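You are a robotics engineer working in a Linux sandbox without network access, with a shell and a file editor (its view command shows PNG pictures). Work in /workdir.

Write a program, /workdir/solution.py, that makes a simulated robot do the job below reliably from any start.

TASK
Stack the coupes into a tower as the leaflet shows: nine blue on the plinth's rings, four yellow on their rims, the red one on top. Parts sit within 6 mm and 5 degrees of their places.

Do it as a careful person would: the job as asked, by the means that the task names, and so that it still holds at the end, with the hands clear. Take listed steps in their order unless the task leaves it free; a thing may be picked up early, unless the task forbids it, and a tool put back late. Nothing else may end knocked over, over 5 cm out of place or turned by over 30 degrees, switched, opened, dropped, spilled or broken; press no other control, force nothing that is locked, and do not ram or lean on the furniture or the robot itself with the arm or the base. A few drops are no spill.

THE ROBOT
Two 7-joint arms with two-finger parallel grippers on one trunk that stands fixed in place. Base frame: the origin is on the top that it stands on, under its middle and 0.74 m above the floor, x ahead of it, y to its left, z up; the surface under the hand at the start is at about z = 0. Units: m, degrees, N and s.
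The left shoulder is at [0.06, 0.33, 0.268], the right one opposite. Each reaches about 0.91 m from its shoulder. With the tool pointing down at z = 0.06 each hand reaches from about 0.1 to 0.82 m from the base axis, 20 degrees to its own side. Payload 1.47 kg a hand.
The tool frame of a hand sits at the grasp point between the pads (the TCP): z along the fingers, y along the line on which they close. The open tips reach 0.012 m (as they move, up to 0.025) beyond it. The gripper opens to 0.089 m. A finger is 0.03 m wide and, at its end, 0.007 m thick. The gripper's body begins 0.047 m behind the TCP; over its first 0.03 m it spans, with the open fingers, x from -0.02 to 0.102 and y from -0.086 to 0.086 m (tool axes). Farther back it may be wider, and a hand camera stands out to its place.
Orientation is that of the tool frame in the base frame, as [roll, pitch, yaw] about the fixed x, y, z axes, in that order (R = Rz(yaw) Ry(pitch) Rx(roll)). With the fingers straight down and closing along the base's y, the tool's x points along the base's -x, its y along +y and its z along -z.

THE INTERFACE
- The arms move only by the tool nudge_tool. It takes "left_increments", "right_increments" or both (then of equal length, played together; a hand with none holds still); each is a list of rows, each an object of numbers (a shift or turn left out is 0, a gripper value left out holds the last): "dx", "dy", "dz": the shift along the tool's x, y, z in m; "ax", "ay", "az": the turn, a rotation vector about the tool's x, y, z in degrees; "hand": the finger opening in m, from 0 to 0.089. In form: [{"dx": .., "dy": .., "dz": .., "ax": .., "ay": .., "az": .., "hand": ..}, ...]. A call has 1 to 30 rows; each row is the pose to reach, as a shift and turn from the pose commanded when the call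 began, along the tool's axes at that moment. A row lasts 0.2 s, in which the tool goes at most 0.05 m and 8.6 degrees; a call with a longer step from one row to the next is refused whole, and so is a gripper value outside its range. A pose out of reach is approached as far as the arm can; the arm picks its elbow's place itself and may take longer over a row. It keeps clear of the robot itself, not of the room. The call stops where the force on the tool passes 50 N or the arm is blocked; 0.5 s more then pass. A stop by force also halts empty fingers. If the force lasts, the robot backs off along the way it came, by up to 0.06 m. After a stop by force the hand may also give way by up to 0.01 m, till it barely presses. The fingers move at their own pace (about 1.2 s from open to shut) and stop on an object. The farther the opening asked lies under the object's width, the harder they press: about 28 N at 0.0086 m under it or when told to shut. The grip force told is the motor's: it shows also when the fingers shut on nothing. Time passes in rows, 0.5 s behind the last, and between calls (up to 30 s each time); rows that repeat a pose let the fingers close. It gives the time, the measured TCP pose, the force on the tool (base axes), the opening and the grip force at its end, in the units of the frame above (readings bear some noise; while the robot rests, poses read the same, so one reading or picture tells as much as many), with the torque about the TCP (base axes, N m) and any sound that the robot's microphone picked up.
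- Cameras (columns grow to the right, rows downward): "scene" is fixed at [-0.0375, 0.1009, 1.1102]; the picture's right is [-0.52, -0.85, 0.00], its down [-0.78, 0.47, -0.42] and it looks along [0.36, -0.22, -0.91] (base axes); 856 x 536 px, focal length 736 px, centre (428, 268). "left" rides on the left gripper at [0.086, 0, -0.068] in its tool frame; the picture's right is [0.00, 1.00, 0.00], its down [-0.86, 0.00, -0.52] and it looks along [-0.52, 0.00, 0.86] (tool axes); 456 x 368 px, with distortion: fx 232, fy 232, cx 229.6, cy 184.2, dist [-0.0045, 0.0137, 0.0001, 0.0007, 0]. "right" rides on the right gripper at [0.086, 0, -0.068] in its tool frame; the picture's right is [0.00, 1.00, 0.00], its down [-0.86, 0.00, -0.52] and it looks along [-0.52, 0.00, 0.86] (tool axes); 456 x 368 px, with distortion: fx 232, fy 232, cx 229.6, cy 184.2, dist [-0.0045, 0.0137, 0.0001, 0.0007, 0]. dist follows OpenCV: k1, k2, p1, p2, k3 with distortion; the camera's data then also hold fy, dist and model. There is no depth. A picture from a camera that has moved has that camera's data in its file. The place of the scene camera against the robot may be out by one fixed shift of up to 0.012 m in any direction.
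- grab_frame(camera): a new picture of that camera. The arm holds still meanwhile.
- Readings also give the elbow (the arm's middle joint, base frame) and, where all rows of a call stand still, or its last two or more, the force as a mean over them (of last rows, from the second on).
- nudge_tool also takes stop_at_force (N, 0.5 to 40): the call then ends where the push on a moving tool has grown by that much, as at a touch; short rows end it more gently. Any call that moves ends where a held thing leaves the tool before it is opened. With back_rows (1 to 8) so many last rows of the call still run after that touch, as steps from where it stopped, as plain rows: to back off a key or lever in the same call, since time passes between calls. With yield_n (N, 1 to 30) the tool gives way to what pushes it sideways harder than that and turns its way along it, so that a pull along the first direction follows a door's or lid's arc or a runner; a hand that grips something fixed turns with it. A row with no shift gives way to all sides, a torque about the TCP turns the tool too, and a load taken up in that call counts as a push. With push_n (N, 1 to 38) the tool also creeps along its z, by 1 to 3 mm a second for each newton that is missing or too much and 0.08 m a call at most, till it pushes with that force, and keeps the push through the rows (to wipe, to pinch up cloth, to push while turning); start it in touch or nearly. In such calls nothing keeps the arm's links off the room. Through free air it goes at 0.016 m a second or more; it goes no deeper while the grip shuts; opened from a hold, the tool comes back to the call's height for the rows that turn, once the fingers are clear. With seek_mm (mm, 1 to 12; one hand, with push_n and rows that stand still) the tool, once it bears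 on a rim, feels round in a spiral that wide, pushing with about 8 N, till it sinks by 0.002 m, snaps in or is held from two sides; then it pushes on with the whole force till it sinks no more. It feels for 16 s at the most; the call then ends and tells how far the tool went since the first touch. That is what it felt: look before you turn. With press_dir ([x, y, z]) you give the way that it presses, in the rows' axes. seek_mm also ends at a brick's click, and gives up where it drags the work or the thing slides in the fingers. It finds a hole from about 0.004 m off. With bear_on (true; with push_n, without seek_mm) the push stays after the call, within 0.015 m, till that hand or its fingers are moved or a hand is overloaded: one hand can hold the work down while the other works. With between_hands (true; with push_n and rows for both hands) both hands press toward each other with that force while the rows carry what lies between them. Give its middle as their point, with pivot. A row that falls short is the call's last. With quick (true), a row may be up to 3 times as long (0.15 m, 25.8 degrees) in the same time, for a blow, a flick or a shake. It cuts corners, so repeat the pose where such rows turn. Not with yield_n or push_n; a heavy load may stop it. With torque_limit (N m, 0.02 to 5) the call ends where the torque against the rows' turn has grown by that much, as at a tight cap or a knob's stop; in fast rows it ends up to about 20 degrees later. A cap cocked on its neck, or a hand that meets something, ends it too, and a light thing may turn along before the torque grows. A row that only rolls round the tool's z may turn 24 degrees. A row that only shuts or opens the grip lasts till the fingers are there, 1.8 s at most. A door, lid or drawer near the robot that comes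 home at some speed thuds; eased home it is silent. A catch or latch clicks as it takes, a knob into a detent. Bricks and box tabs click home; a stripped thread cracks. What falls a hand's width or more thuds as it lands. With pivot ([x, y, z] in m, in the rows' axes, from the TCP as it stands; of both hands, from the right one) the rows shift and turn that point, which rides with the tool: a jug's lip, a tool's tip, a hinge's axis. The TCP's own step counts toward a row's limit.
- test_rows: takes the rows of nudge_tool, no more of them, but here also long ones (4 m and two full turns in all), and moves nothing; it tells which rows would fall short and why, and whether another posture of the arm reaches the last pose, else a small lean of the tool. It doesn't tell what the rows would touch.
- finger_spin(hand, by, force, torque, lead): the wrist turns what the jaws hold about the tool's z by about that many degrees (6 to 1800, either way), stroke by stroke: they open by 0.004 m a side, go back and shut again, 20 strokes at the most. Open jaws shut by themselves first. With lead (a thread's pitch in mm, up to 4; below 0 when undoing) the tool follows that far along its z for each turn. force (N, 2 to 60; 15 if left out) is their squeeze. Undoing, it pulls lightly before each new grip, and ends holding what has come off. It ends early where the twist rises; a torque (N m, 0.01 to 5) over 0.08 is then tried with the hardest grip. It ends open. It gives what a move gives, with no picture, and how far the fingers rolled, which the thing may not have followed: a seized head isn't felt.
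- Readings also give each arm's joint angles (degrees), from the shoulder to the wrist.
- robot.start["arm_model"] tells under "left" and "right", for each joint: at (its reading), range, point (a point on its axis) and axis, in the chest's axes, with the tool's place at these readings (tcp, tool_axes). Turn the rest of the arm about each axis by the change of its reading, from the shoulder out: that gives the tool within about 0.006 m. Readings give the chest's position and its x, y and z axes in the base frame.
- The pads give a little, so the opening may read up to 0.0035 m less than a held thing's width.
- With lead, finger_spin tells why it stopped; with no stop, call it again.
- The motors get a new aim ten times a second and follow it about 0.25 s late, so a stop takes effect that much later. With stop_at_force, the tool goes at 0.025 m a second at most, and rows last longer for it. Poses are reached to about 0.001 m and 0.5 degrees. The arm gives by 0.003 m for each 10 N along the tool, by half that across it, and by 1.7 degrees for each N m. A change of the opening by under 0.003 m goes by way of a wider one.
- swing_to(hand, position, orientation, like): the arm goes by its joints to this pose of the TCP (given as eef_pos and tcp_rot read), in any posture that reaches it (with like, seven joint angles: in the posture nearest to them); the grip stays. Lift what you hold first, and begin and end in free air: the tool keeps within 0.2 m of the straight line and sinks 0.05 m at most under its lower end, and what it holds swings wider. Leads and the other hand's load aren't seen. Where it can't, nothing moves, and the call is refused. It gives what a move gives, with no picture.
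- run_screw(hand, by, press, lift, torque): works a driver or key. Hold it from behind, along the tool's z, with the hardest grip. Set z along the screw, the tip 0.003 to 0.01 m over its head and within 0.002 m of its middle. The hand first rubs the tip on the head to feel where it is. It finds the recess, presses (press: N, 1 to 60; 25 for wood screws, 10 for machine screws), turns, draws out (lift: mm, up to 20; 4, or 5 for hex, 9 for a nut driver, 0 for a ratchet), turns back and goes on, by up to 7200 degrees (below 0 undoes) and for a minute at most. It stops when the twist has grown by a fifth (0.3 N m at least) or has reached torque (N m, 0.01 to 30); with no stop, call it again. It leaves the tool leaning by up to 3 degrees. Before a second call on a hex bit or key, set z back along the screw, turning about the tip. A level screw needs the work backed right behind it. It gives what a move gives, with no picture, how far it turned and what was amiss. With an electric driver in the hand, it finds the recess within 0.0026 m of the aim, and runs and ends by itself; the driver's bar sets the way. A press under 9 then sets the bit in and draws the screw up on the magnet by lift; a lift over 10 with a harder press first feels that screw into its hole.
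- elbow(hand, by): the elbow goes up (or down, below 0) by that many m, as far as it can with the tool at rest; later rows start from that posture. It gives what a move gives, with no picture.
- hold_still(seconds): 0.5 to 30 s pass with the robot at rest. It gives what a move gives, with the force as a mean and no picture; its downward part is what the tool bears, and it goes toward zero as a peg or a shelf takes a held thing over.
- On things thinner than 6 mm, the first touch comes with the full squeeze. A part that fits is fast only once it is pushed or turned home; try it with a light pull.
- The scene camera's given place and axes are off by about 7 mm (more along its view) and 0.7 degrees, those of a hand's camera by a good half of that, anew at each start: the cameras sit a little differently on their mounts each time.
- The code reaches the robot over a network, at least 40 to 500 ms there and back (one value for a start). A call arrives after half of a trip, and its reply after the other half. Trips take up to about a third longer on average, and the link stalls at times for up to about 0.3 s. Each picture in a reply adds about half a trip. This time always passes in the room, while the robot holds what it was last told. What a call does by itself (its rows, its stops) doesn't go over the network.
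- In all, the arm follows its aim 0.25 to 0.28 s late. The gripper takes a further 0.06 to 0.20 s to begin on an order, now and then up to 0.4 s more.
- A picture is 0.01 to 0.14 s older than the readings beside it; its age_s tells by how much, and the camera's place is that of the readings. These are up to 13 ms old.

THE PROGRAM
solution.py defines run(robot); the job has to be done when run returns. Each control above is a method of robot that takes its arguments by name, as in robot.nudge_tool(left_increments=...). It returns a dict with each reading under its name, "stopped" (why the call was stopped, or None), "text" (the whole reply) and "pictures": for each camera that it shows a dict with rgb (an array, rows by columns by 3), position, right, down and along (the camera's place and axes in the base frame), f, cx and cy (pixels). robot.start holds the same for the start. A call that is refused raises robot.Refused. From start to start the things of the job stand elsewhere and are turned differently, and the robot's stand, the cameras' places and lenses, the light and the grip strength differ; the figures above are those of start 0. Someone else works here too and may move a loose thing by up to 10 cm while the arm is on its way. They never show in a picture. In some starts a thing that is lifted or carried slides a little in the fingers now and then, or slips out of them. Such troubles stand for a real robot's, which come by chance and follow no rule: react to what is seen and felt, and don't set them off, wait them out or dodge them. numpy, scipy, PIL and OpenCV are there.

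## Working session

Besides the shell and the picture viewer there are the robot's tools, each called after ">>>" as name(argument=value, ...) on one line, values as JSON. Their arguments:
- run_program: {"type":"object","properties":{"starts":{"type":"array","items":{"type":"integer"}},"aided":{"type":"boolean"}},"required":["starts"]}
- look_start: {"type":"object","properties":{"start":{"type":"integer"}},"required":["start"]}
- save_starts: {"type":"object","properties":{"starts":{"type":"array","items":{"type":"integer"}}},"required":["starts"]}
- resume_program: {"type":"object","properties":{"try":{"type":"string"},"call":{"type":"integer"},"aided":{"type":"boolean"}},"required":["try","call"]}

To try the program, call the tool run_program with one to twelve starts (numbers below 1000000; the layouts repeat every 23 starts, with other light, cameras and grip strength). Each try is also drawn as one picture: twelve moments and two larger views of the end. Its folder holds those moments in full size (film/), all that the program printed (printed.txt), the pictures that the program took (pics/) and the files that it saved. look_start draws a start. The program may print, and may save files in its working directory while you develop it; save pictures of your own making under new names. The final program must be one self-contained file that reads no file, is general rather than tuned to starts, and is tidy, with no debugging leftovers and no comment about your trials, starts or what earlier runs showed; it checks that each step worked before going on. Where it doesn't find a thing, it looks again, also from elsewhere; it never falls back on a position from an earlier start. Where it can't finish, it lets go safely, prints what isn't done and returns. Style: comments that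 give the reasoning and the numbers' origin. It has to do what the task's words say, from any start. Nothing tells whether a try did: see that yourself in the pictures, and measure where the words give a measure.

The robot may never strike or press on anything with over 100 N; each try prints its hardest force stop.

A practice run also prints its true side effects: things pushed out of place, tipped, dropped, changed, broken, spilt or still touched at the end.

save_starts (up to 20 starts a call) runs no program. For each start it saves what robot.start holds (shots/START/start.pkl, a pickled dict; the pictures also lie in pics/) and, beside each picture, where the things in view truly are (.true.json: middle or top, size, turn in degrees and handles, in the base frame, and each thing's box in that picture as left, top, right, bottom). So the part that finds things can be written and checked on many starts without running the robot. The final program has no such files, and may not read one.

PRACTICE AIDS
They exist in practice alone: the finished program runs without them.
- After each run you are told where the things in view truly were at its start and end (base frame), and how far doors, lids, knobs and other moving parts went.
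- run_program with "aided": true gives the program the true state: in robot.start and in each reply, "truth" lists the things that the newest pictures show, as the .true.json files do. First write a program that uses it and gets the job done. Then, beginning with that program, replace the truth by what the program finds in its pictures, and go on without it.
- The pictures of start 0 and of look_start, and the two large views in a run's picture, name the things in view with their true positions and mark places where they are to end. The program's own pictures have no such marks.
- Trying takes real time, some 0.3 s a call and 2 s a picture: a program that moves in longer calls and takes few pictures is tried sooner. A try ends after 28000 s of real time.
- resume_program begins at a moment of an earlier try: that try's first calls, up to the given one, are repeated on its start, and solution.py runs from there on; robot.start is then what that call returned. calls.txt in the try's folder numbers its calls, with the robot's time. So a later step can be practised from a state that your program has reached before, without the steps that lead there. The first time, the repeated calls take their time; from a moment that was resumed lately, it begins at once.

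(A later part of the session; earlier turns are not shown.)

```bash
cd /workdir; sed -n 255,450p dev/p4_job.py
```

```text
        points = self.scene.points(self.scene.coupes(but=coupe))
        return (coupe.fallen or self.scene.off_plinth(coupe.sole) < 0.02
                or not any(any(self.picks(arm, coupe, 0, points)) for arm in sorted(self.arms, key=lambda arm: arm.reach(coupe.sole))))

    def clearing(self, place, spared, shunned):
        """Moves that take away the loose coupes round a place, but for the spared ones."""
        near = sorted((coupe for coupe in self.scene.loose if coupe not in spared and np.linalg.norm(coupe.sole[:2] - place[:2]) < 0.16),
                      key=lambda coupe: np.linalg.norm(coupe.sole - place))
        yield from self.into_tower(near, self.arms)
        for coupe in near:
            yield from (move for move in self.aside(coupe, self.arms, shunned) if np.linalg.norm(move.sole[:2] - place[:2]) > 0.16)

    def moves(self):
        """All moves that help, the most urgent first."""
        scene = self.scene
        # The tower could later bar the way to the awkward coupes, so they come out first.
        awkward = sorted(filter(self.awkward, scene.loose), key=lambda coupe: (
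            -coupe.sole[2].round(2), min(self.arms, key=lambda arm: arm.reach(coupe.sole)) in self.pilot.at_home))
        shunned = [coupe.sole for coupe in awkward]
        for arm in self.arms:
            if arm.load:
                yield from self.into_tower([arm.held], [arm])
                for stand in (True, False):
                    yield from self.aside(arm.held, [arm], shunned, stand)
                return
        for coupe in awkward:
            yield from self.into_tower([coupe], self.arms)
            yield from self.aside(coupe, self.arms, [other.sole for other in awkward if other is not coupe])
        for coupe in awkward:
            if coupe.fallen:
                # One that is upside down, or can't be got from the rim's side, takes two turns.
                yield from self.aside(coupe, self.arms, [other.sole for other in awkward if other is not coupe], stand=False)
            yield from self.clearing(coupe.sole, awkward, shunned)
        yield from self.into_tower(scene.loose, self.arms)
        slots = self.next_slots()
        wanted = [coupe for coupe in scene.loose if coupe.colour == slots[0].colour and not self.littered()]
        takers = [arm for arm in self.arms if any(self.put_cost(arm, slot, scene.coupes()) < BARRED for slot in slots)]
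        self.stalls[len(scene.tower())] += 1
        if takers and self.stalls[len(scene.tower())] < 3:
            # No arm that can fill a slot gets to a coupe for it: hand one over.
            for coupe in sorted(wanted, key=lambda coupe: -np.linalg.norm(coupe.sole[:2] - scene.plinth[:2])):
                if not any(np.linalg.norm(coupe.sole - spot) < 0.01 for spot in self.spots_used[-1:]):
                    yield from self.aside(coupe, self.arms, shunned, takers=takers)
        yield from self.into_tower(wanted, self.arms, PITCHES[1:5])
        for slot in slots if wanted else ():
            yield from self.clearing(scene.sole_of(slot), [], [scene.sole_of(slot)])

    def ways(self, move, parked):
        """The ways to the coupe and on to its place, if the arm can also get home from there."""
        arm, plan, others = move.arm, self.pilot.plan, self.scene.coupes(but=move.coupe)
        # For a foot the fingers are only ajar, and so miss the bowl that open ones would meet.
        in_the_way = others if by_foot(move.pick, move.coupe) else others + [move.coupe]
        fetch = (Way([], arm.angles) if arm.load else
                 plan(arm, arm.pose, arm.angles, [over(move.pick), move.pick], in_the_way, parked=parked))
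        carry = fetch and plan(arm, move.pick, fetch.angles, [self.entry(move), move.put], others, move.coupe, parked)
        if carry and (arm not in self.pilot.homes or plan(arm, move.put, carry.angles, [self.pilot.homes[arm].pose],
                                                          others + [carried(move.coupe, move.pick, move.put)], parked=True)):
            return fetch, carry
        dbg("  no", "leave" if carry else "carry" if fetch else "fetch", arm.side, move.coupe.sole.round(3), round(arm.twist(move.pick)), round(move.pick[4]), "->", move.sole.round(3), round(arm.twist(move.put)), *Scout.why)  #D
        return None

    def choose(self):
        return next((move for move in self.moves() if self.ways(move, parked=True)), None)

    def strokes(self, coupe):
        """(arm, first pose, last pose) with which one fingertip rolls a lying coupe toward its freer side."""
        points = self.scene.points(self.scene.coupes(but=coupe))
        way = max(heading(coupe.axis) + np.array([90, -90]),
                  key=lambda way: coupe.moved((*(0.03 * unit(way)), 0, 0, 0)).clearance(points))
        # The tip ends 0.02 under the TCP. The bowl goes half as far as the tip, so it passes under 0.022 of its 0.03.
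        tip = coupe.along(GRIP_HEIGHT + 0.003) + (*(-0.011 * unit(way)), BOWL_RADIUS + 0.02)
        for arm, turn, finger in product(sorted(self.arms, key=lambda arm: arm.reach(tip)), (0, 180), (1, -1)):
            place = tip + (*(finger * (OPEN / 2 + 0.004) * unit(way + 90)), 0)
            first = arm.pose_at(place, wrap(way + turn - arm.bearing(place)))
            last = shifted(first, 0.044 * unit(way))
            if self.pilot.strain(arm, over(first)) < np.inf and self.pilot.plan(
                    arm, arm.pose, arm.angles, [over(first), raised(first, 0.006), raised(last, 0.006), over(last)],
                    self.scene.coupes(), parked=True):
                yield arm, first, last


# ---------------------------------------------------------------- the job

class Job:
    def __init__(self, robot):
        self.robot = robot
        self.arms = [Arm(robot, "left"), Arm(robot, "right")]
        self.scene = Scene(robot, self.arms)
        self.pilot = Pilot(self.arms, self.scene)
        self.planner = None
        self.mishaps = (Trouble, robot.Refused, ValueError)   # the last from a fit with nothing to go by
        self.unfound = 0        # so many coupes were still missing after the last search
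        self.impasses = 0       # so often no move was found since the tower last grew
        self.in_doubt = False   # whether the tower is due for a look

    # ------------------------------------------------------------ finding things

    def find_plinth(self, views):
        """The plinth's rough place: from these views, else from over what they show of it, or over the table."""
        guesses = sorted((follow_plinth(view, search_plinth(view)) for view in views), key=lambda guess: -guess[1])
        dbg("guesses", [(plinth.round(3), agreeing) for plinth, agreeing in guesses])  #D
        if guesses[0][1] > ALL_RINGS:
            return guesses[0][0]
        places = ([plinth[:2] for plinth, agreeing in guesses if agreeing > ALL_RINGS / 3]
                  + [np.array([x, self.scene.walls.mean() + y]) for y, x in product((0, 0.15, -0.15), (0.34, 0.22))])
        self.pilot.find_homes(places[0])
        for place in places:
            for view in islice(self.views_of(place, (0, -60, 60)), 2):
                if (plinth := plinth_in(view)) is not None:
                    return plinth
        raise Trouble("the plinth was not found")

    def circle_plinth(self, arm, height):
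        """Three views of the plinth from this arm's hand, as far as they can be had."""
        plinth, views = self.scene.plinth, []
        for twist, aside in ((-100, 0.07), (0, -0.04), (100, 0.07))[::1 if arm.twist(arm.pose) < 0 else -1]:
            place = plinth[:2] + max(aside, 0.29 - arm.reach(plinth)) * unit(arm.bearing(plinth))
            if any(self.pilot.go(arm, arm.pose_at(at_height(place, z), twist * share))
                   for z, share in product((height, height + 0.06), (1.0, 0.7, 0.4))):
                views.append(self.scene.look(arm))
        return views

    def survey(self):
        """Find the plinth, calibrate the cameras on its rings, then find the room and the coupes."""
        scene, sightings = self.scene, []
        views = list(scene.first_views) if scene.plinth is None else [scene.look()]
        for arm in self.arms:
            self.pilot.draw_in(arm)
        scene.plinth = self.find_plinth(views)

        def take(fresh):
            views.extend(fresh)
            sightings.extend((view, plinth) for view in fresh if (plinth := plinth_in(view)) is not None)
            scene.note_room(views)

        for height, arm in product((0.22, 0.27), self.arms):
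            if sum(view.camera == arm.side for view, _ in sightings) < 2:
                self.pilot.find_homes(scene.plinth)
                take(self.circle_plinth(arm, height))
        if not sightings:
            raise Trouble("the plinth's rings were not seen well enough")
        # With both arms parked, the scene camera sees the plinth, and the hands the table's sides.
        self.park_all()
        take([scene.look(arm) for arm in (None, *self.arms)])
        plinth, mounts, error = calibrate(sightings)
        # Views that belong together fit to about 0.2 mm.
        if error > 0.6:
            raise Trouble("the views of the plinth's rings don't agree")
        scene.plinth = plinth
        scene.mounts.update(mounts)
        for view in views:
            view.remount(scene.mounts[view.camera])
        scene.note_room(views)
        self.pilot.find_homes(plinth)
        for view in views:
            if view.camera != "scene":
                scene.note_coupes(view)
        self.planner = Planner(self.arms, scene, self.pilot)
        dbg(f"plinth at {scene.plinth.round(4)}, rings fit to {error:.2f} mm; leaflet at {scene.leaflet.round(3)}; middle {scene.walls.mean():.3f}", {c: (m * (1000, 1000, 1000, 57, 57, 57)).round(1).tolist() for c, m in mounts.items()})  #D

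    def views_of(self, place, twists):
        """Views of a place, one by one as far as they can be had, from the sides that the twists give."""
        z = max([0.25] + [coupe.sole[2] + HEIGHT + 0.085 for coupe in self.scene.tower() if np.linalg.norm(coupe.sole[:2] - place) < 0.3])
        arms = sorted(self.arms, key=lambda arm: (arm.reach(place) < 0.1, arm.reach(place) + 0.1 * (arm in self.pilot.at_home)))
        for arm, twist in product(arms, twists):
            yaw = arm.bearing(place) + twist
            # The camera looks back under the hand, so the hand goes beyond the place.
            if any(self.pilot.go(arm, np.array([*(place + beyond * unit(yaw)), z, 180, 0, yaw])) for beyond in (0.08, 0.16, 0.24, 0.0)):
                yield self.scene.look(arm)

    def examine(self, place):
        """Look at a place from more sides, till a missing coupe is found or none shows there; returns the views."""
        scene, views, missing = self.scene, [], len(self.scene.missing())
        for view in islice(self.views_of(place, (-50, 50, 0, -110, 110)), 4):
            views.append(view)
            scene.note_coupes(view)
            if len(views) > 1:
                scene.note_strays(views, place)
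            showing = any(np.linalg.norm(hint - place) < 0.12 for view in views for hint in scene.hints(view))
            if len(scene.missing()) < missing or (len(views) > 1 and not showing):
                break
        return views

    def search(self):
        """Look for the missing coupes: where they went missing, wherever their colour shows, and all over the table."""
        scene, empty = self.scene, []
        lookouts = [(arm, (x, scene.walls.mean() + aside * arm.outward), twist) for arm in self.arms
                    for x, aside, twist in ((0.38, 0.42, 0), (0.45, 0.28, -130 * arm.outward), (0.30, 0.08, 0), (0.48, 0.05, 0),
                                            (0.24, 0.48, 0), (0.54, 0.40, 0), (0.2, 0.0, 90 * arm.outward))]
        lookouts.sort(key=lambda lookout: lookout[0] in self.pilot.at_home)
        # The scene camera is coarse, and an arm or the furniture may hide anything from it. So
        # it only tells the hands where to look.
        views, leads = [scene.look()], scene.leads[:2]
        while missing := len(scene.missing()):
            hints = chain(leads, *map(scene.hints, views[::-1]))
            hint = next((hint for hint in hints if all(np.linalg.norm(hint - place) > 0.1 for place in empty)), None)
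```

```bash
cd /workdir; cat dev/p3_scene.py
```

```text
# ---------------------------------------------------------------- what is known of the scene

COUNTS = {"blue": 9, "yellow": 4, "red": 1}
CLOSE_ENOUGH = 0.0035   # of the 6 mm allowed; the rest is left for the error of measuring it
WALL = 0.62             # the walls stand 0.64 or more to each side of the table's middle


class Slot:
    """A place in the tower, by its level and its cell in pitches from the plinth's middle."""

    def __init__(self, colour, level, cell):
        self.colour, self.level, self.cell = colour, level, np.array(cell, float)
        self.coupe = None

    def __str__(self):
        return f"{self.colour} at {self.cell.tolist()}"


class Scene:
    """What the cameras have shown: walls, leaflet, plinth, the tower so far and the loose coupes."""

    def __init__(self, robot, arms):
        self.robot, self.arms = robot, arms
        pictures = robot.start["pictures"]
        self.white = {camera: white_of(picture["rgb"]) for camera, picture in pictures.items()}
        self.mounts = {camera: np.zeros(6) for camera in pictures}
        self.first_views = [self.view(arm, pictures) for arm in (None, *arms)]
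        self.leaflet = self.walls = self.plinth = None
        self.note_room([])
        self.slots = ([Slot("blue", 0, cell) for cell in RINGS]
                      + [Slot("yellow", 1, cell / 2) for cell in RINGS if cell.all()] + [Slot("red", 2, (0, 0))])
        self.loose = []
        self.leads = []   # places where a coupe went missing, the latest first

    def tower(self):
        return [slot.coupe for slot in self.slots if slot.coupe]

    def held(self):
        return [arm.held for arm in self.arms if arm.load]

    def coupes(self, but=None):
        """The coupes that rest somewhere."""
        return [coupe for coupe in self.loose + self.tower() if coupe is not but]

    def missing(self):
        """The colour of each coupe whose place isn't known."""
        known = [coupe.colour for coupe in self.coupes() + self.held()]
        return [colour for colour, count in COUNTS.items() for _ in range(count - known.count(colour))]

    def lose(self, coupe):
        self.loose = [other for other in self.loose if other is not coupe]
        self.leads.insert(0, coupe.along(HEIGHT / 2)[:2])

    def vacate(self, slot):
        """Count a slot's coupe as loose, and so all those on higher levels, which must come off first."""
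        for other in self.slots:
            if other.coupe and (other is slot or other.level > slot.level):
                self.loose.append(other.coupe)
                other.coupe = None

    def gaps(self):
        return [slot for slot in self.slots if not slot.coupe]

    def sole_of(self, slot):
        return at_height(on_plinth(self.plinth, slot.cell), PLINTH_TOP + slot.level * HEIGHT)

    def off_plinth(self, places):
        """How far these places lie outside the plinth's edge."""
        return np.abs(turned(places[..., :2] - self.plinth[:2], -self.plinth[2])).max(-1) - PLINTH_HALF

    def points(self, coupes):
        """Points all over these coupes and the leaflet."""
        return np.concatenate([coupe.shell() for coupe in coupes] + [leaflet_sheet(self.leaflet, 0.012, margin=0.01)])

    # ------------------------------------------------------------ looking

    def view(self, arm, pictures):
        camera = arm.side if arm else "scene"
        view = View(camera, pictures[camera], self.white[camera], self.mounts[camera],
                    np.vstack([POLE, *(each.bulk(each.angles) for each in self.arms)]))
        if arm:
            view = view.without(hand_corners(arm.pose, arm.read("finger_gap"))[:2])
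            # The finger links and the housing fill the picture's lower edge.
            view.clear[int(0.82 * len(view.clear)):] = 0
        return view

    def look(self, arm=None):
        """A new view from this arm's hand, or from the scene camera."""
        return self.view(arm, self.robot.grab_frame(camera=arm.side if arm else "scene")["pictures"])

    def apart(self, view, coupe):
        """The view less the places where known coupes of the same colour would blur an outline."""
        return view.without(bodies(other for other in self.coupes(but=coupe)
                                   if other.colour == coupe.colour and np.linalg.norm(other.sole - coupe.sole) > 0.03))

    def unexplained(self, view):
        """The view less the leaflet and the known coupes."""
        return view.without([leaflet_sheet(self.leaflet, 0.05, margin=0.01)] + bodies(self.coupes() + self.held(), margin=0.003))

    def resting(self, view, coupe, reaches=(0.008, 0.004, 0.002)):
        """Fit a coupe that rests at a known height and tilt: (coupe, share of agreeing outline)."""
        spin = coupe.axes.apply([0, 0, 10.0], inverse=True)[:2]
        return fit_coupe([self.apart(view, coupe)], coupe, (*STANDING, (0, 0, 0, *spin)), reaches)

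    def note_room(self, views):
        """Find the leaflet, and the y of the right and the left wall, in the first views and these."""
        views = list(dict.fromkeys(self.first_views + views))
        self.leaflet = search_leaflet(views)[1]
        score, middle = search_table(views, self.leaflet[1])
        # A score over 0.6 puts the middle within 0.02. Under it, keep off the walls by either guess.
        guesses = [middle] if score > 0.6 else [middle, self.leaflet[1]]
        self.walls = np.array([max(guesses) - WALL, min(guesses) + WALL])
        dbg("room: leaflet", self.leaflet.round(3), "walls", self.walls.round(3), round(score, 2))  #D

    def note_coupes(self, view):
        """Bring the list of loose coupes up to date with a hand's view, which tells of those on the table."""
        view = view.without(bodies(self.tower() + self.held()))
        for coupe in list(self.loose):
            hiding = [leaflet_sheet(self.leaflet, 0.05)] + bodies(other for other in self.loose if other is not coupe)
            coloured, shown = coverage(view.without(hiding), coupe)
            if shown > 0.7 and coloured < 0.2:
                dbg("  gone", coupe.colour, coupe.sole.round(3), view.camera)  #D
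                self.lose(coupe)
        for coupe, share in standing_coupes(view):
            behind = turned(coupe.sole[:2] - self.leaflet[:2], -self.leaflet[2])
            if share < 0.55 or self.off_plinth(coupe.sole) < 0 or (behind[0] > -0.02 and abs(behind[1]) < 0.22):
                continue
            known = [other for other in self.loose if np.linalg.norm(other.along(0.04) - coupe.along(0.04)) < 0.045]
            if known and known[0].fallen:
                continue
            if not known or np.linalg.norm(known[0].sole - coupe.sole) > 0.008: dbg("  new" if not known else "  shifted", coupe.colour, coupe.sole.round(3), view.camera, round(share, 2))  #D
            self.loose = [other for other in self.loose if other not in known] + [coupe]

    def note_strays(self, views, place):
        """Add missing coupes near a place that have fallen over or stand on the plinth, as two views or more show."""
        for colour in dict.fromkeys(self.missing()):
            coupe = stray_coupe([self.unexplained(view) for view in views], colour, place)
            if coupe and not coupe.lying:
                # It stands flat on one of the levels, unless it is stuck in a bowl.
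                low = coupe.along(HEIGHT / 2)[2] - HEIGHT / 2
                levels = [0.0] if self.off_plinth(coupe.sole) > 0.01 else PLINTH_TOP + HEIGHT * np.arange(3)
                low = next((z for z in levels if abs(z - low) < 0.012), low)
                coupe = Coupe(colour, at_height(coupe.along(0.06)[:2], low + HEIGHT * coupe.fallen),
                              Rotation.from_euler("x", np.pi * coupe.fallen))
            if coupe:
                dbg("  stray", colour, coupe.along(0.039).round(4), round(coupe.tilt), round(heading(coupe.axis)))  #D
                self.loose.append(coupe)

    def note_tower(self, views):
        """Take the coupes that are no longer in their slots off the books; returns whether all were."""
        upset = {}
        for slot in self.slots:
            if coupe := slot.coupe:
                in_front = [bodies(other for other in self.coupes(but=coupe) if np.linalg.norm(other.along(0.05) - view.position)
                                   < np.linalg.norm(coupe.along(0.05) - view.position)) for view in views]
                bare = [self.apart(view, coupe).without(parts) for view, parts in zip(views, in_front)]
                # With under 40 outline points in view it is hidden, like the middle one below.
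                if sum(outline_edges(view, coupe, 0.004)[4] for view in bare) >= 40:
                    seen, share = fit_coupe(bare, coupe, STANDING, reaches=(0.012, 0.008, 0.004, 0.002))
                    dbg("  tower", slot, round(share, 2), ((seen.sole - coupe.sole) * 1000).round(1), ((seen.sole - self.sole_of(slot)) * 1000).round(1))  #D
                    # These views are good to 2 or 3 mm, the close one after letting go to 1 mm.
                    if share < 0.25 or (np.linalg.norm(seen.sole - coupe.sole) > 0.004
                                        and np.linalg.norm(seen.sole - self.sole_of(slot)) > 0.0055):
                        upset[slot] = (seen, share)
        for slot, (seen, share) in sorted(upset.items(), key=lambda item: -item[0].level):
            print(f"The {slot} is out of place.")
            slot.coupe = seen
            self.vacate(slot)
            if share < 0.5:
                self.lose(seen)
        return not upset

    def hints(self, view):
        """Places on the table that patches of a missing colour point to, the thickest patch first."""
        view, grid = self.unexplained(view), table_grid(0.005).reshape(-1, 2)
        points = at_height(grid, 0.045)   # between the middles of a standing and a lying bowl
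        patches = np.uint8(sum(view.tint[colour] for colour in set(self.missing())) * view.clear > 0.5)
        thickness = (view.sample(cv2.distanceTransform(cv2.medianBlur(patches, 3), cv2.DIST_L2, 3), view.project(points))
                     * np.maximum((points - view.position) @ view.axes[2], 0) / view.focal[0])
        # A known coupe leaves a fringe of up to 0.005 round its mask; a bowl is 0.02 thick.
        while thickness.max() > 0.007:
            place = grid[thickness.argmax()]
            thickness[np.linalg.norm(grid - place, axis=1) < 0.05] = 0
            yield place


# ---------------------------------------------------------------- getting about

OVER = 0.025                       # room under a travelling hand or foot; a coupe may slide down a little
LOW = PLINTH_TOP + HEIGHT + OVER   # so this is the least height at which either travels
SWIVELS = (0, -25, 25, -50, 50)    # of the elbow, as the third joint's angle
LEVERS = np.radians((0.55, 0.6, 0.45, 0.55, 0.3, 0.3, 0.12))   # how far a degree of each joint takes the hand

# A way's steps are legs for rows and, between them, swivels of the elbow (or None) and swings.
Way = namedtuple("Way", "steps angles")
Swing = namedtuple("Swing", "pose angles")


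class Scout:
    """Tries ways on an arm's model, among the rest of the robot, the room and some coupes.

    Where rows would lead an arm into the robot, it swings its elbow aside with no regard
    for the walls. So every way is tried here first.
    """

    chance = np.random.default_rng(0)

    def __init__(self, arm, scene, beside, coupes=(), load=None):
        self.arm, self.scene, self.beside, self.coupes, self.load = arm, scene, beside, coupes, load
        self.points = scene.points(coupes)

    def spare(self, pose, angles):
        """What is left over the arm's margins to the robot itself, the room, the joints' ends and the things."""
        balls, corners = self.arm.bulk(angles), hand_corners(pose).reshape(-1, 3)
        robot = min(between(balls[SWINGING], self.beside) - 0.008, between(balls[WRIST], balls[TRUNK]) - 0.006,
                    clearance(pose, np.vstack([self.beside, balls[TRUNK]])) - 0.003)
        x, y, z, radius = np.vstack([balls[SWINGING], at_height(corners, 0)]).T
        # There is a wall on the right, one behind the leaflet, and on the left a cabinet
        # beside the table's far half.
        (right, left), x = self.scene.walls, x - self.scene.leaflet[0]
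        room = (np.min([y - right, 0.19 - x, np.maximum(left - y, (-0.33 - x) * (radius > 0) - (radius == 0))], 0) - radius).min()
        # With the fourth joint at 23 degrees the arm is straight, and with the third past 72
        # the elbow is about to flip over to the outside.
        joints = np.array([min(self.arm.slack(angles) - 4, angles[3] - 35), 72 - abs(angles[2])])
        return np.array([robot, min(room, (z - radius).min() * 10 - 0.02), *joints / 500,
                         between(balls[SWINGING], self.points[::7]) - 0.015])

    def room(self, pose):
        """The least distance between the things and the hand or its load."""
        return min(clearance(pose, self.points), carried(self.load, ORIGIN, pose).clearance(self.points) if self.load else 1.0)

    def clear(self, start, legs):
        """Whether hand and load get along these legs; at first they may be as near to a thing as they start."""
        least, rows = min(self.room(start), 0.001), np.vstack(rows_of(start, legs))
        return self.room(rows[-1]) > 0.001 and all(self.room(pose) >= least for pose in rows)

    def course(self, pose, angles, legs, swivel=None, give=0.0):
        """The angles after a swivel, if any, and some legs; None if the arm has no room."""
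        stations = [] if swivel is None else [(pose, angle) for angle in np.linspace(angles[2], swivel, 6)[1:]]
        stations += [(row, None) for run in rows_of(pose, legs) for row in run]
        # A way out of a tight spot may be as tight as the spot, but not get tight again.
        least = np.minimum(self.spare(pose, angles) - 0.003, 0)
        for pose, angle in stations:
            angles = self.arm.solve(pose, angles, angle)
            if angles is None or ((left := self.spare(pose, angles)) < least - give).any():
                Scout.why = ("reach" if angles is None else left.round(3), pose.round(2))  #D
                return None
            least = np.clip(left - 0.006, least, 0)
        return angles

    # ------------------------------------------------------------ up, across and down, by rows

    def crossing(self, start, goal, higher):
        """Poses from over the start to over the goal, round what is too tall to pass over."""
        arm = self.arm
        under = max(hand_depth(start), hand_depth(goal), (HEIGHT - 0.006) * bool(self.load))
        floor = max(LOW + under, min(start[2], goal[2])) + higher

        def height(place):
            """Each end's own height holds till hand and load are clear of what stands there."""
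            return max(floor, *(end[2] - max(np.linalg.norm(place[:2] - end[:2]) - 0.18, 0) for end in (start, goal)))

        first, last = backed(start, height(start)), backed(goal, height(goal))
        sheet = leaflet_sheet(self.scene.leaflet, 0.04)
        tops = np.array([coupe.along(HEIGHT) for coupe in self.coupes]).reshape(-1, 3)
        walls = list(product(np.arange(-0.16, 0.8, 0.02), self.scene.walls))
        # With its hand down an arm reaches from 0.22 to 0.68, and the hand sweeps 0.11 round its TCP.
        zones = [([arm.base], 0.30, 60), (arm.base + 0.8 * unit(np.arange(0, 360, 3)), 0.16, 200),
                 (self.beside, 0.25, 60), (walls, 0.13, 400),
                 (sheet[sheet[:, 2] > floor - under - OVER], 0.08, 200), (sheet[sheet[:, 2] > floor], 0.14, 200),
                 (tops[tops[:, 2] + 0.01 > floor - under], 0.15, 200)]
        if self.load:
            # Should the load slip, it had better not land on another coupe.
            zones += [(tops, 0.09, 4), (tops[tops[:, 2] > HEIGHT + 0.005], 0.11, 10)]
        places = route(first, last, zones)
        share = np.append(0, np.cumsum(np.linalg.norm(np.diff(places, axis=0), axis=1) + 1e-9))
        share /= share[-1]
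        poses = first + share[:, None] * (last - first)
        poses[1:-1, :3] = np.reshape([(*place, height(place)) for place in places[1:-1]], (-1, 3))
        # The wrist's own twist changes evenly, so it never passes its end stop.
        poses[:, 5] = arm.bearing(poses) + arm.twist(first) + share * (arm.twist(last) - arm.twist(first))
        return poses

    def by_rows(self, start, angles, legs, higher):
        """A way from a pose to the first of these legs that lets the others follow, or None."""
        across, way = self.crossing(start, legs[0], higher), Way([], angles)
        if not (self.clear(start, [across[0]]) and self.clear(across[0], [across, *legs])):
            Scout.why = ("things",)  #D
            return None
        for pose, part in ((start, [across[0]]), (across[0], [across]), (across[-1], legs)):
            # Rows leave the elbow a little further out each time round; the tool strays
            # some millimetres while that is undone.
            swivels = [None, *SWIVELS] if abs(way.angles[2]) < 40 else [0, None, *SWIVELS[1:]]
            for swivel in swivels if self.room(pose) > 0.02 else [None]:
                if (after := self.course(pose, way.angles, part, swivel)) is not None:
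                    way = Way(way.steps + [swivel, part[0]], after)
                    break
            else:
                return None
        return way

    # ------------------------------------------------------------ out of tight spots, by the joints

    def airy(self, angles, least):
        """Whether a swing, which is less exact than rows, may pass through these angles."""
        pose = self.arm.pose_of(angles)
        lowest = min(pose[2] - hand_depth(pose), carried(self.load, ORIGIN, pose).shell()[:, 2].min() if self.load else 1.0)
        return (0.04 < lowest < 0.4 and axes_of(pose).apply([0, 0, 1.0])[2] < -0.25
                and (self.spare(pose, angles) >= least).all() and self.room(pose) > 0.03)

    def toward(self, angles, target, least, steps=None):
        """The angles that a swing toward a target gets to, in so many steps of 0.02 at most."""
        for step in np.linspace(angles, target, int(np.linalg.norm((target - angles) * LEVERS) / 0.02) + 2)[1:][:steps]:
            if not self.airy(step, least):
                break
            angles = step
        return angles

    def link(self, first, lasts, least):
        """Angles that lead from the first to one of the lasts in straight swings, or None.

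        A tree grows from each end, in turn toward random angles and toward the other tree.
        """
        trees, ends = ([[first]], [[last] for last in lasts]), np.vstack([first, *lasts])
        for count in range(150):
            target, order = self.chance.uniform(ends.min(0) - 40, ends.max(0) + 40) if count else first, (-1) ** count
            for tree, steps in zip(trees[::order], (8, None)):
                path = tree[np.linalg.norm(([path[-1] for path in tree] - target) * LEVERS, axis=1).argmin()]
                target = self.toward(path[-1], target, least, steps)
                tree.append(path + [target])
            if (trees[0][-1][-1] == trees[1][-1][-1]).all():
                path, short = trees[0][-1] + trees[1][-1][::-1], [first]
                while len(path) > 1:
                    # Each corner that can be cut, is.
                    path = path[next((i for i in range(len(path) - 1, 1, -1)
                                      if (self.toward(path[0], path[i], least) == path[i]).all()), 1):]
                    short.append(path[0])
                return short
        Scout.why = ("no link",)  #D
        return None

    def by_joints(self, start, angles, legs):
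        """The same as by_rows, but with swings between the free air over the two ends."""
        least = np.minimum(self.spare(start, angles) - 0.003, 0)
        firsts, lasts = ([backed(end, end[2] + lift) for lift in (0, 0.04, 0.08, 0.12)] for end in (start, legs[0]))
        first = next((Swing(pose, after) for pose in firsts if self.clear(start, [pose])
                      and (after := self.course(start, angles, [pose])) is not None and self.airy(after, least)), None)
        ends = {}
        for pose, swivel in product([pose for pose in lasts if first and self.clear(pose, legs)], SWIVELS):
            if (swivel not in ends and (last := self.arm.posture(pose, swivel)) is not None and self.airy(last, 0)
                    and (after := self.course(pose, last, legs)) is not None):
                ends[swivel] = (Swing(pose, last), after)
        if not ends: Scout.why = ("no first" if not first else "no last", *Scout.why)  #D
        path = ends and self.link(first.angles, [last.angles for last, _ in ends.values()], least)
        if not path:
            return None
        last, after = next(end for end in ends.values() if (end[0].angles == path[-1]).all())
        swings = [first]
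        for one, two in zip(path, path[1:]):
            # In swings of 30 degrees a joint, the tool keeps near the line that was tried.
            for step in np.linspace(one, two, int(np.abs(two - one).max() / 30) + 2)[1:]:
                swings.append(Swing(continued(self.arm.pose_of(step), swings[-1].pose), step))
        return Way([first.pose, *swings[1:-1], last, legs[0]], after)


class Pilot:
    """Takes the arms about, one at a time, with the other one parked."""

    def __init__(self, arms, scene):
        self.arms, self.scene = arms, scene
        self.homes, self.at_home, self.strains = {}, set(), {}
        self.balky = None   # an arm for which the robot found its rows out of reach

    def other(self, arm):
        return self.arms[arm is self.arms[0]]

    def scout(self, arm, coupes=(), load=None, parked=False):
        """A scout with the other arm as it stands, or as it would when parked."""
        other = self.other(arm)
        angles = self.homes[other].angles if parked and other in self.homes.keys() - self.at_home else other.angles
        # A way that is planned ahead gets a little extra, so that it still holds when it is gone.
        return Scout(arm, self.scene, np.vstack([POLE, other.bulk(angles)]) + (0, 0, 0, 0.002 * parked), coupes, load)

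    def strain(self, arm, pose):
        """A cost for holding a pose: 0 if that is easy, infinite if the arm can't."""
        key = (arm.side, *pose.round(3))
        if key not in self.strains:
            self.strains[key], scout = np.inf, self.scout(arm, parked=True)
            for swivel in SWIVELS:
                angles = arm.posture(pose, swivel)
                if angles is None and swivel == 0:
                    break
                if angles is not None and (spare := scout.spare(pose, angles)).min() > 0:
                    self.strains[key] = np.maximum(1 - spare / 0.03, 0).sum() + abs(swivel) / 50
                    break
        return self.strains[key]

    def find_homes(self, place):
        """Give each arm the resting pose and angles that leave the most room round the place of work."""
        self.strains.clear()
        for arm in self.arms:
            options, scout = [], Scout(arm, self.scene, POLE)
            for angle, reach, swivel in product(range(-20, 101, 10), (0.30, 0.36, 0.42), SWIVELS):
                pose = arm.pose_at(at_height(arm.base + reach * unit(angle * arm.outward), 0.36))
                angles = arm.posture(pose, swivel)
                if angles is not None and scout.spare(pose, angles).min() > 0.015:
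                    balls = arm.bulk(angles)
                    gaps = np.linalg.norm(balls[:, :2] - place[:2], axis=1) - balls[:, 3]
                    options.append((np.exp(-gaps / 0.1).sum() * (1 + abs(swivel) / 150), Swing(pose, angles)))
            if options:
                self.homes[arm] = min(options, key=lambda option: option[0])[1]
                dbg("home", arm.side, *(v.round(2) for v in self.homes[arm]))  #D
                if np.linalg.norm(self.homes[arm].pose[:3] - arm.pose[:3]) > 0.01:
                    self.at_home.discard(arm)

    def plan(self, arm, start, angles, legs, coupes, load=None, parked=False):
        """A way from a pose, past these coupes, to the first of some legs that lets the others follow; or None."""
        scout = self.scout(arm, coupes, load and carried(load, start, ORIGIN), parked)
        for higher in () if arm is self.balky else (0, 0.07, 0.15):
            if way := scout.by_rows(start, angles, legs, higher):
                return way
        return scout.by_joints(start, angles, legs)

    def passable(self, arm, legs):
        """Whether the arm and its load get along these legs, which differ a little from a planned way."""
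        scout = self.scout(arm, self.scene.coupes(), arm.load)
        return scout.clear(arm.pose, legs) and scout.course(arm.pose, arm.angles, legs, give=0.004) is not None

    def draw_in(self, arm):
        """A hand may start off the table's side, next to the furniture: bring it straight in, by feel."""
        # The hand sweeps 0.11 round its TCP.
        beyond = arm.outward * (arm.pose[1] - self.scene.walls[int(arm.outward > 0)]) + 0.11
        for shift in np.arange(beyond, 0.005, -0.02):
            if self.passable(arm, [pose := shifted(arm.pose, (0, -arm.outward * shift))]):
                arm.feel_to(pose, force=5)
                return

    def follow(self, arm, steps):
        """Go along a way's steps, with legs that follow each other in one move."""
        self.at_home.discard(arm)
        self.balky, legs = None, []
        if any(isinstance(step, Swing) for step in steps): dbg("  DETOUR", arm.side, sum(isinstance(step, Swing) for step in steps), bool(arm.load))  #D
        for step in [*(step for step in steps if step is not None), None]:
            if isinstance(step, np.ndarray):
                if np.abs((step - (np.vstack(legs)[-1] if legs else arm.pose)) / (1, 1, 1, 500, 500, 500)).max() > 0.001:
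                    legs.append(step)
                continue
            if legs and not arm.can_follow(legs):
                self.balky = arm
                raise Trouble(f"the {arm.side} arm would fall short")
            arm.move(*legs, step=0.04 if arm.load else 0.048, gap=None if arm.load else OPEN)
            legs = []
            if isinstance(step, Swing):
                arm.swing(*step)
            elif step is not None:
                arm.swivel_to(step)

    def travel(self, arm, pose):
        """Take the hand to a pose if there is a way; returns whether there was."""
        if way := self.plan(arm, arm.pose, arm.angles, [pose], self.scene.coupes(), arm.held):
            self.follow(arm, way.steps)
        else: dbg("   no way", arm.side, pose.round(2), *Scout.why)  #D
        return bool(way)

    def park(self, arm):
        """Take an arm home, if there is a way; returns whether it is there."""
        if arm in self.homes and arm not in self.at_home and self.travel(arm, self.homes[arm].pose):
            swivel = self.homes[arm].angles[2]
            if self.scout(arm).course(arm.pose, arm.angles, [], swivel) is not None:
                arm.swivel_to(swivel)
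            self.at_home.add(arm)
        return arm in self.at_home

    def make_way_for(self, arm):
        """Park the other arm; if this one is in its way, this one goes home first."""
        if not self.park(self.other(arm)) and self.park(arm):
            self.park(self.other(arm))

    def go(self, arm, pose):
        """Take the hand to a pose with the other arm out of the way, if it can get there."""
        if self.strain(arm, pose) == np.inf:
            return False
        self.make_way_for(arm)
        return self.travel(arm, pose)
```

```bash
cd /workdir; cat dev/p2_arm.py
```

```text
# ---------------------------------------------------------------- the robot's shape
# A tool pose is [x, y, z, roll, pitch, yaw] as the robot reads it, with roll near 180 and the
# yaw (the heading of the camera's side) not wrapped. A pitch above 0 lowers the camera.
# A ball is [x, y, z, radius].

# Open, the fingers clear a bowl by 7 mm and its neighbours in the tower by 6 mm. Shut is far
# enough under a bowl's width for the full grip force. Ajar, one fits between foot and bowl.
OPEN, SHUT, AJAR = 0.070, 0.040, 0.024
ORIGIN = np.zeros(6)

# The links, measured to about 0.01 by aiming one hand at the other arm with test_rows. Each
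# runs between two marks on the chain floor (0), shoulder, upper arm's end, elbow, forearm's
# start, wrist, last motor, flange, TCP (8), and lies inward of it along a joint's axis.
LINKS = (  # from, to, joint, inward, radius
    (0.15, 1.00, 1, 0.000, 0.065), (1.00, 1.36, 1, 0.076, 0.064), (1.30, 1.75, 3, 0.015, 0.058),
    (1.82, 3.00, 3, 0.028, 0.062), (3.00, 4.25, 3, -0.065, 0.058), (4.00, 4.50, 3, 0.000, 0.058),
    (4.70, 5.00, 5, -0.045, 0.055), (5.00, 6.80, 5, 0.000, 0.057), (7.20, 7.70, 5, 0.000, 0.105))
BEADS = np.array([(mark, *link[2:]) for link in LINKS for mark in np.linspace(*link[:2], 4)])
TRUNK, SWINGING, WRIST = slice(0, 8), slice(4, 32), slice(24, 32)

# The camera pole between the arms, measured the same way; it leans back.
POLE = np.array([(0, 0, 0, 0.056), (0, 0, 0.07, 0.038)]
                + [(0.03 - 0.31 * z, 0, z, 0.038) for z in np.arange(0.11, 0.7, 0.04)])


def axes_of(pose):
    return Rotation.from_euler("xyz", pose[3:], degrees=True)


def continued(pose, before):
    """The same pose, with its angles within half a turn of those before."""
    return np.append(pose[:3], before[3:] + wrap(pose[3:] - before[3:]))


def shifted(pose, by):
    return pose + np.pad(by, (0, 6 - len(by)))


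def raised(pose, by):
    return shifted(pose, (0, 0, by))


def backed(pose, z):
    """The pose drawn back along its fingers, but at 45 degrees or steeper, to the height z."""
    fingers = axes_of(pose).apply([0, 0, 1.0])
    sideways = fingers[:2] / max(-fingers[2], np.linalg.norm(fingers[:2]))
    return shifted(pose, np.append(-sideways, 1) * (z - pose[2]))


def hand_boxes(gap):
    """[box, (low, high), xyz] in tool axes: fingers, their links, housing and camera."""
    # The tips swing on an arc: 0.012 beyond the TCP when open, 0.025 when shut.
    pad, tip = gap / 2, 0.012 + 0.013 * np.sqrt(max(1 - (gap / 0.089) ** 2, 0))
    return np.array([
        [(-0.015, pad, tip - 0.042), (0.015, pad + 0.012, tip)],
        [(-0.015, -pad - 0.012, tip - 0.042), (0.015, -pad, tip)],
        [(-0.020, pad, -0.09), (0.020, pad + 0.042, tip - 0.042)],
        [(-0.020, -pad - 0.042, -0.09), (0.020, -pad, tip - 0.042)],
        [(-0.020, -0.040, -0.09), (0.020, 0.040, -0.047)],
        [(-0.052, -0.070, -0.15), (0.052, 0.070, -0.075)],
        [(0.040, -0.022, -0.15), (0.104, 0.022, -0.047)]])


def hand_corners(pose, gap=OPEN):
    """[box, corner, xyz] in the base frame."""
    picks = np.indices((2, 2, 2)).reshape(3, -1).T
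    return pose[:3] + hand_boxes(gap)[:, picks, np.arange(3)] @ axes_of(pose).as_matrix().T


def hand_depth(pose):
    """How far the hand reaches under its TCP."""
    return pose[2] - hand_corners(pose)[..., 2].min()


def clearance(pose, things, boxes=hand_boxes(OPEN)):
    """The least distance, up to 0.05, between the open hand and these points or balls."""
    local, radii = (things[:, :3] - pose[:3]) @ axes_of(pose).as_matrix(), things[:, 3:].sum(1)
    near = (np.abs(local - (0.03, 0, -0.065)) < np.add.outer(radii, (0.125, 0.14, 0.14))).all(1)
    outside = np.maximum(np.maximum(boxes[:, 0] - local[near, None], local[near, None] - boxes[:, 1]), 0)
    return (np.linalg.norm(outside, axis=-1) - radii[near, None]).min(initial=0.05)


def carried(coupe, start, goal):
    """Where a coupe in the hand gets to when the tool goes from one pose to another."""
    turn = axes_of(goal) * axes_of(start).inv()
    return Coupe(coupe.colour, goal[:3] + turn.apply(coupe.sole - start[:3]), turn * coupe.axes)


def between(balls, things):
    """The least distance between balls and other balls or points."""
    return (cdist(balls[:, :3], things[:, :3]) - balls[:, 3:] - things[:, 3:].sum(1)).min(initial=1.0)


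# ---------------------------------------------------------------- paths

def eased(poses, step):
    """Row poses along a path, a step or 8.3 degrees (8.6 may be) apart at most, with gentler
    first and last rows so that the arm settles."""
    change = np.diff(poses, axis=0)
    rows = np.maximum(np.linalg.norm(change[:, :3], axis=1) / step, np.abs(change[:, 3:]).sum(1) / 8.3)
    along = np.append(0, np.cumsum(rows + 1e-6))
    speeds = np.ones(int(np.ceil(along[-1] + 1.6)))
    speeds[0] *= 0.5
    speeds[-2:] *= (0.65, 0.25)
    marks = np.cumsum(speeds) / speeds.sum() * along[-1]
    return np.stack([np.interp(marks, along, column) for column in poses.T], 1)


def rows_of(start, legs, step=0.04):
    """The row poses of each leg, which is a pose or a run of poses."""
    runs = []
    for leg in legs:
        runs.append(eased(np.vstack([start, leg]), step))
        start = runs[-1][-1]
    return runs


def route(start, goal, keep_off):
    """A smooth way over the table that shuns (points, radius, weight) zones where it can."""
    cell = 0.015
    grid = table_grid(cell)
    cost = np.ones(grid.shape[:2])
    for points, radius, weight in keep_off:
        if len(points):
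            cost += weight * np.maximum(1 - KDTree(np.asarray(points)[:, :2]).query(grid)[0] / radius, 0)
    node = np.arange(cost.size).reshape(cost.shape)
    here = node[2:-2, 2:-2].ravel()
    hops = [(i, j) for i in range(-2, 3) for j in range(-2, 3) if np.gcd(i, j) == 1]
    there = np.concatenate([here + i * cost.shape[1] + j for i, j in hops])
    lengths = np.repeat([np.hypot(*hop) for hop in hops], len(here))
    here = np.tile(here, len(hops))
    graph = coo_matrix((lengths * (cost.flat[here] + cost.flat[there]), (here, there)), (cost.size,) * 2)
    first, last = (np.linalg.norm(grid[2:-2, 2:-2] - end[:2], axis=-1).argmin() for end in (start, goal))
    first, last = node[2:-2, 2:-2].flat[first], node[2:-2, 2:-2].flat[last]
    before = dijkstra(graph.tocsr(), indices=first, return_predecessors=True)[1]
    nodes = [last]
    while nodes[-1] != first:
        nodes.append(before[nodes[-1]])
    way = np.vstack([start[:2], grid.reshape(-1, 2)[nodes[-2:0:-1]], goal[:2]])
    for _ in range(4):
        way[1:-1] = (way[:-2] + 2 * way[1:-1] + way[2:]) / 4
    return way


# ---------------------------------------------------------------- an arm

class Trouble(Exception):
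    """A step did not work as meant, and the scene must be looked at again."""


class Arm:
    """One arm: its model, its commanded pose, its latest readings and its moves."""

    def __init__(self, robot, side):
        self.robot, self.side, self.reading = robot, side, robot.start
        self.model = {name: np.array(values) for name, values in robot.start["arm_model"][side].items()}
        self.joints = np.vstack([self.model["point"], self.model["tcp"]]) + robot.start["chest position"]
        self.base = self.joints[0, :2]
        self.outward = np.sign(self.base[1])
        # The last joint reads about the tool's yaw less the arm's own heading (the right
        # arm is mirrored), which tells on what side of its end stop the wrist is.
        self.pose = self.pose_at(self.read("eef_pos"), self.outward * self.angles[6])
        self.pose = self.measured()
        self.load = None
        self.gap = OPEN   # the opening last asked for
        self.wary = 0     # so many more calls go by feel, after the arm has bumped into something

    def read(self, name):
        return self.reading[f"{self.side}_{name}"]

    @property
    def angles(self):
        return np.array(self.read("joint angles"))

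    @property
    def holding(self):
        """Empty fingers go to the opening asked for; even a foot's disc keeps them 4 mm from it."""
        return self.read("grip_force") > 8 and self.read("finger_gap") > self.gap + 0.002

    @property
    def held(self):
        """The coupe in the hand, where it is now. The load is that coupe in the tool's frame."""
        return self.load and carried(self.load, ORIGIN, self.pose)

    @held.setter
    def held(self, coupe):
        self.load = coupe and carried(coupe, self.pose, ORIGIN)

    def measured(self):
        return continued(np.append(self.read("eef_pos"), self.read("tcp_rot")), self.pose)

    def reach(self, place):
        return np.linalg.norm(np.asarray(place)[..., :2] - self.base, axis=-1)

    def bearing(self, place):
        return heading((np.asarray(place)[..., :2] - self.base).T)

    def pose_at(self, place, twist=0.0, pitch=0.0):
        """The tool pointing down at a place. With no twist the camera is on the far side."""
        return np.array([*place, 180.0, pitch, self.bearing(place) + twist])

    def twist(self, pose):
        return pose[5] - self.bearing(pose)

    # ------------------------------------------------------------ the model

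    def skeleton(self, angles):
        """The joints' points (the TCP last) and axes, and the tool's axes, at these angles."""
        turn, points, axes = np.eye(3), [self.joints[0]], []
        for axis, change, link in zip(self.model["axis"], np.radians(angles - self.model["at"]),
                                      np.diff(self.joints, axis=0)):
            axes.append(turn @ axis)
            turn = turn @ cv2.Rodrigues(change * axis)[0]
            points.append(points[-1] + turn @ link)
        return np.array(points), np.array(axes), turn @ self.model["tool_axes"].T

    def pose_of(self, angles):
        points, _, tool = self.skeleton(angles)
        return np.append(points[-1], Rotation.from_matrix(tool).as_euler("xyz", degrees=True))

    def bulk(self, angles):
        """The balls that hold the arm and its hand."""
        points, axes, _ = self.skeleton(angles)
        forearm, motor = (points[i] + axes[i] * ((points[i - 1] - points[i]) @ axes[i]) for i in (4, 6))
        marks = np.array([points[0] * (1, 1, 0), *points[1:4], forearm, points[4], motor, *points[6:]])
        middles = np.maximum(1 - np.abs(BEADS[:, :1] - np.arange(len(marks))), 0) @ marks
        return np.hstack([middles - self.outward * BEADS[:, 2:3] * axes[BEADS[:, 1].astype(int)], BEADS[:, 3:]])

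    def slack(self, angles):
        """How far the joints are from their nearest end stop."""
        return min((angles - self.model["range"][:, 0]).min(), (self.model["range"][:, 1] - angles).min())

    def solve(self, pose, angles, swivel=None):
        """The joint angles for a pose, or None; swivel holds the third joint at that angle.

        The least change of the angles, which this finds, is also the robot's choice as long
        as that keeps it clear of itself: the elbows agree to about 5 mm.
        """
        goal, free = axes_of(pose).as_matrix(), (np.arange(7) != 2) | (swivel is None)
        if swivel is not None:
            angles = angles + (swivel - angles[2]) * np.array([-1, 0, 1, 0, 0, 0, 0])
        for _ in range(15):
            points, axes, tool = self.skeleton(angles)
            error = np.append(pose[:3] - points[-1], 0.3 * cv2.Rodrigues(goal @ tool.T)[0])
            if np.abs(error).max() < 0.001:
                return angles
            jacobian = np.hstack([np.cross(axes, points[-1] - points[:-1]), 0.3 * axes]).T * free
            step = np.degrees(jacobian.T @ np.linalg.solve(jacobian @ jacobian.T + 1e-5 * np.eye(6), error))
            angles = angles + step / max(np.abs(step).max() / 25, 1)
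        return None

    def posture(self, pose, swivel=0.0):
        """The angles for a pose with the elbow on top, or None."""
        guess = np.array([-self.outward * self.bearing(pose), -10, 0, 130, 0, 60, self.outward * self.twist(pose)])
        return self.solve(pose, guess, swivel)

    # ------------------------------------------------------------ moves

    def rows(self, poses):
        back, turn, rows = axes_of(self.pose).inv(), np.zeros(3), []
        for pose in poses:
            # Past half a turn, the rotation vector must go on growing and not flip.
            short = (back * axes_of(pose)).as_rotvec(degrees=True)
            turn = min(short, short * (1 - 360 / (np.linalg.norm(short) + 1e-9)), key=lambda v: np.linalg.norm(v - turn))
            rows.append(dict(zip(("dx", "dy", "dz", "ax", "ay", "az"),
                                 back.apply(pose[:3] - self.pose[:3]).tolist() + turn.tolist())))
        return rows

    def can_follow(self, legs):
        """Ask the robot whether the arm gets along these legs, clear of the robot itself."""
        runs = rows_of(self.pose, legs)
        # It takes 30 rows: thin each leg evenly but keep its end.
        stride = int(np.ceil(sum(map(len, runs)) / (30 - len(runs))))
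        rows = self.rows(np.vstack([poses[::-stride][::-1] for poses in runs]))
        reply = self.robot.test_rows(**{f"{self.side}_increments": rows})
        if "every row is in reach" not in reply["text"]: dbg("   TEST_ROWS:", reply["text"][:200])  #D
        return "every row is in reach" in reply["text"]

    def settle(self, reading, pose):
        """Take in the reply to a move to this pose; returns why the arm isn't there, or None."""
        self.reading, self.pose = reading, np.array(pose)
        error = self.measured() - self.pose
        short = np.abs(error[:3]).max() > 0.006 or np.abs(error[3:]).max() > 3
        stopped = reading["stopped"] or ("it fell short" if short else None)
        # Rows count from the commanded pose, which only the noisy readings tell: trust them
        # fully after a stop, otherwise just enough to keep from drifting.
        self.pose += error * (1.0 if stopped else 0.2)
        return stopped

    def check_load(self):
        if self.load and not self.holding:
            raise Trouble(f"the {self.load.colour} coupe slipped out")

    def send(self, poses, gap=None, **options):
        """Run one call through these poses; returns why it stopped early, or None."""
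        rows = self.rows(poses)
        if gap is not None:
            rows[0]["hand"] = self.gap = gap
        stopped = self.settle(self.robot.nudge_tool(**{f"{self.side}_increments": rows}, **options), poses[-1])
        self.check_load()
        return stopped

    def move(self, *legs, step=0.04, gap=None):
        """Go along each leg, easing to rest between legs."""
        calls = []
        for poses in rows_of(self.pose, legs, step):
            if calls and len(calls[-1]) + len(poses) <= 30:
                calls[-1] = np.vstack([calls[-1], poses])
            else:
                calls += [poses[i:i + 30] for i in range(0, len(poses), 30)]
        for poses in calls:
            stopped = self.send(poses, gap, **{"stop_at_force": 8} if self.wary else {})
            gap, self.wary = None, 5 if "force" in (stopped or "") else max(self.wary - 1, 0)
            if stopped:
                raise Trouble(f"the {self.side} arm stopped: {stopped}")

    def feel_to(self, pose, force, fine=0.0):
        """Go straight to a pose unless something is touched; the last `fine` m go at 5 mm/s."""
        # A row goes 4.5 mm, about as far as a guarded move gets in its time, or turns 4.5 degrees.
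        length = max(np.linalg.norm(pose[:3] - self.pose[:3]), np.abs(pose[3:] - self.pose[3:]).sum() / 1000, 1e-9)
        fine = min(fine, length)
        marks = np.append(np.linspace(0, length - fine, int((length - fine) / 0.0045) + 2)[1:],
                          np.linspace(length - fine, length, int(fine / 0.001) + 1)[1:])
        poses = [self.pose + (pose - self.pose) * mark / length for mark in marks]
        return any(self.send(poses[i:i + 30], stop_at_force=force) for i in range(0, len(poses), 30))

    def set_gap(self, gap):
        self.send([self.pose], gap)
        return self.read("finger_gap")

    def let_go(self):
        self.load = None
        self.set_gap(min(self.read("finger_gap") + AJAR, OPEN))

    def swing(self, pose, angles):
        """Go by the joints to a pose, in about these angles."""
        stopped = self.settle(self.robot.swing_to(hand=self.side, position=pose[:3].tolist(), like=angles.tolist(),
                                                  orientation=wrap(pose[3:]).tolist()), pose)
        self.check_load()
        if stopped:
            raise Trouble(f"the {self.side} arm stopped: {stopped}")

    def swivel_to(self, swivel):
        """Swing the elbow round the resting tool, in steps so short that the tool hardly strays."""
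        for step in np.linspace(self.angles[2], swivel, int((abs(swivel - self.angles[2]) + 26) / 30) + 1)[1:]:
            angles = self.solve(self.pose, self.angles, step)
            if angles is None:
                raise Trouble(f"the {self.side} elbow can't swing round")
            self.swing(self.pose, angles)
```

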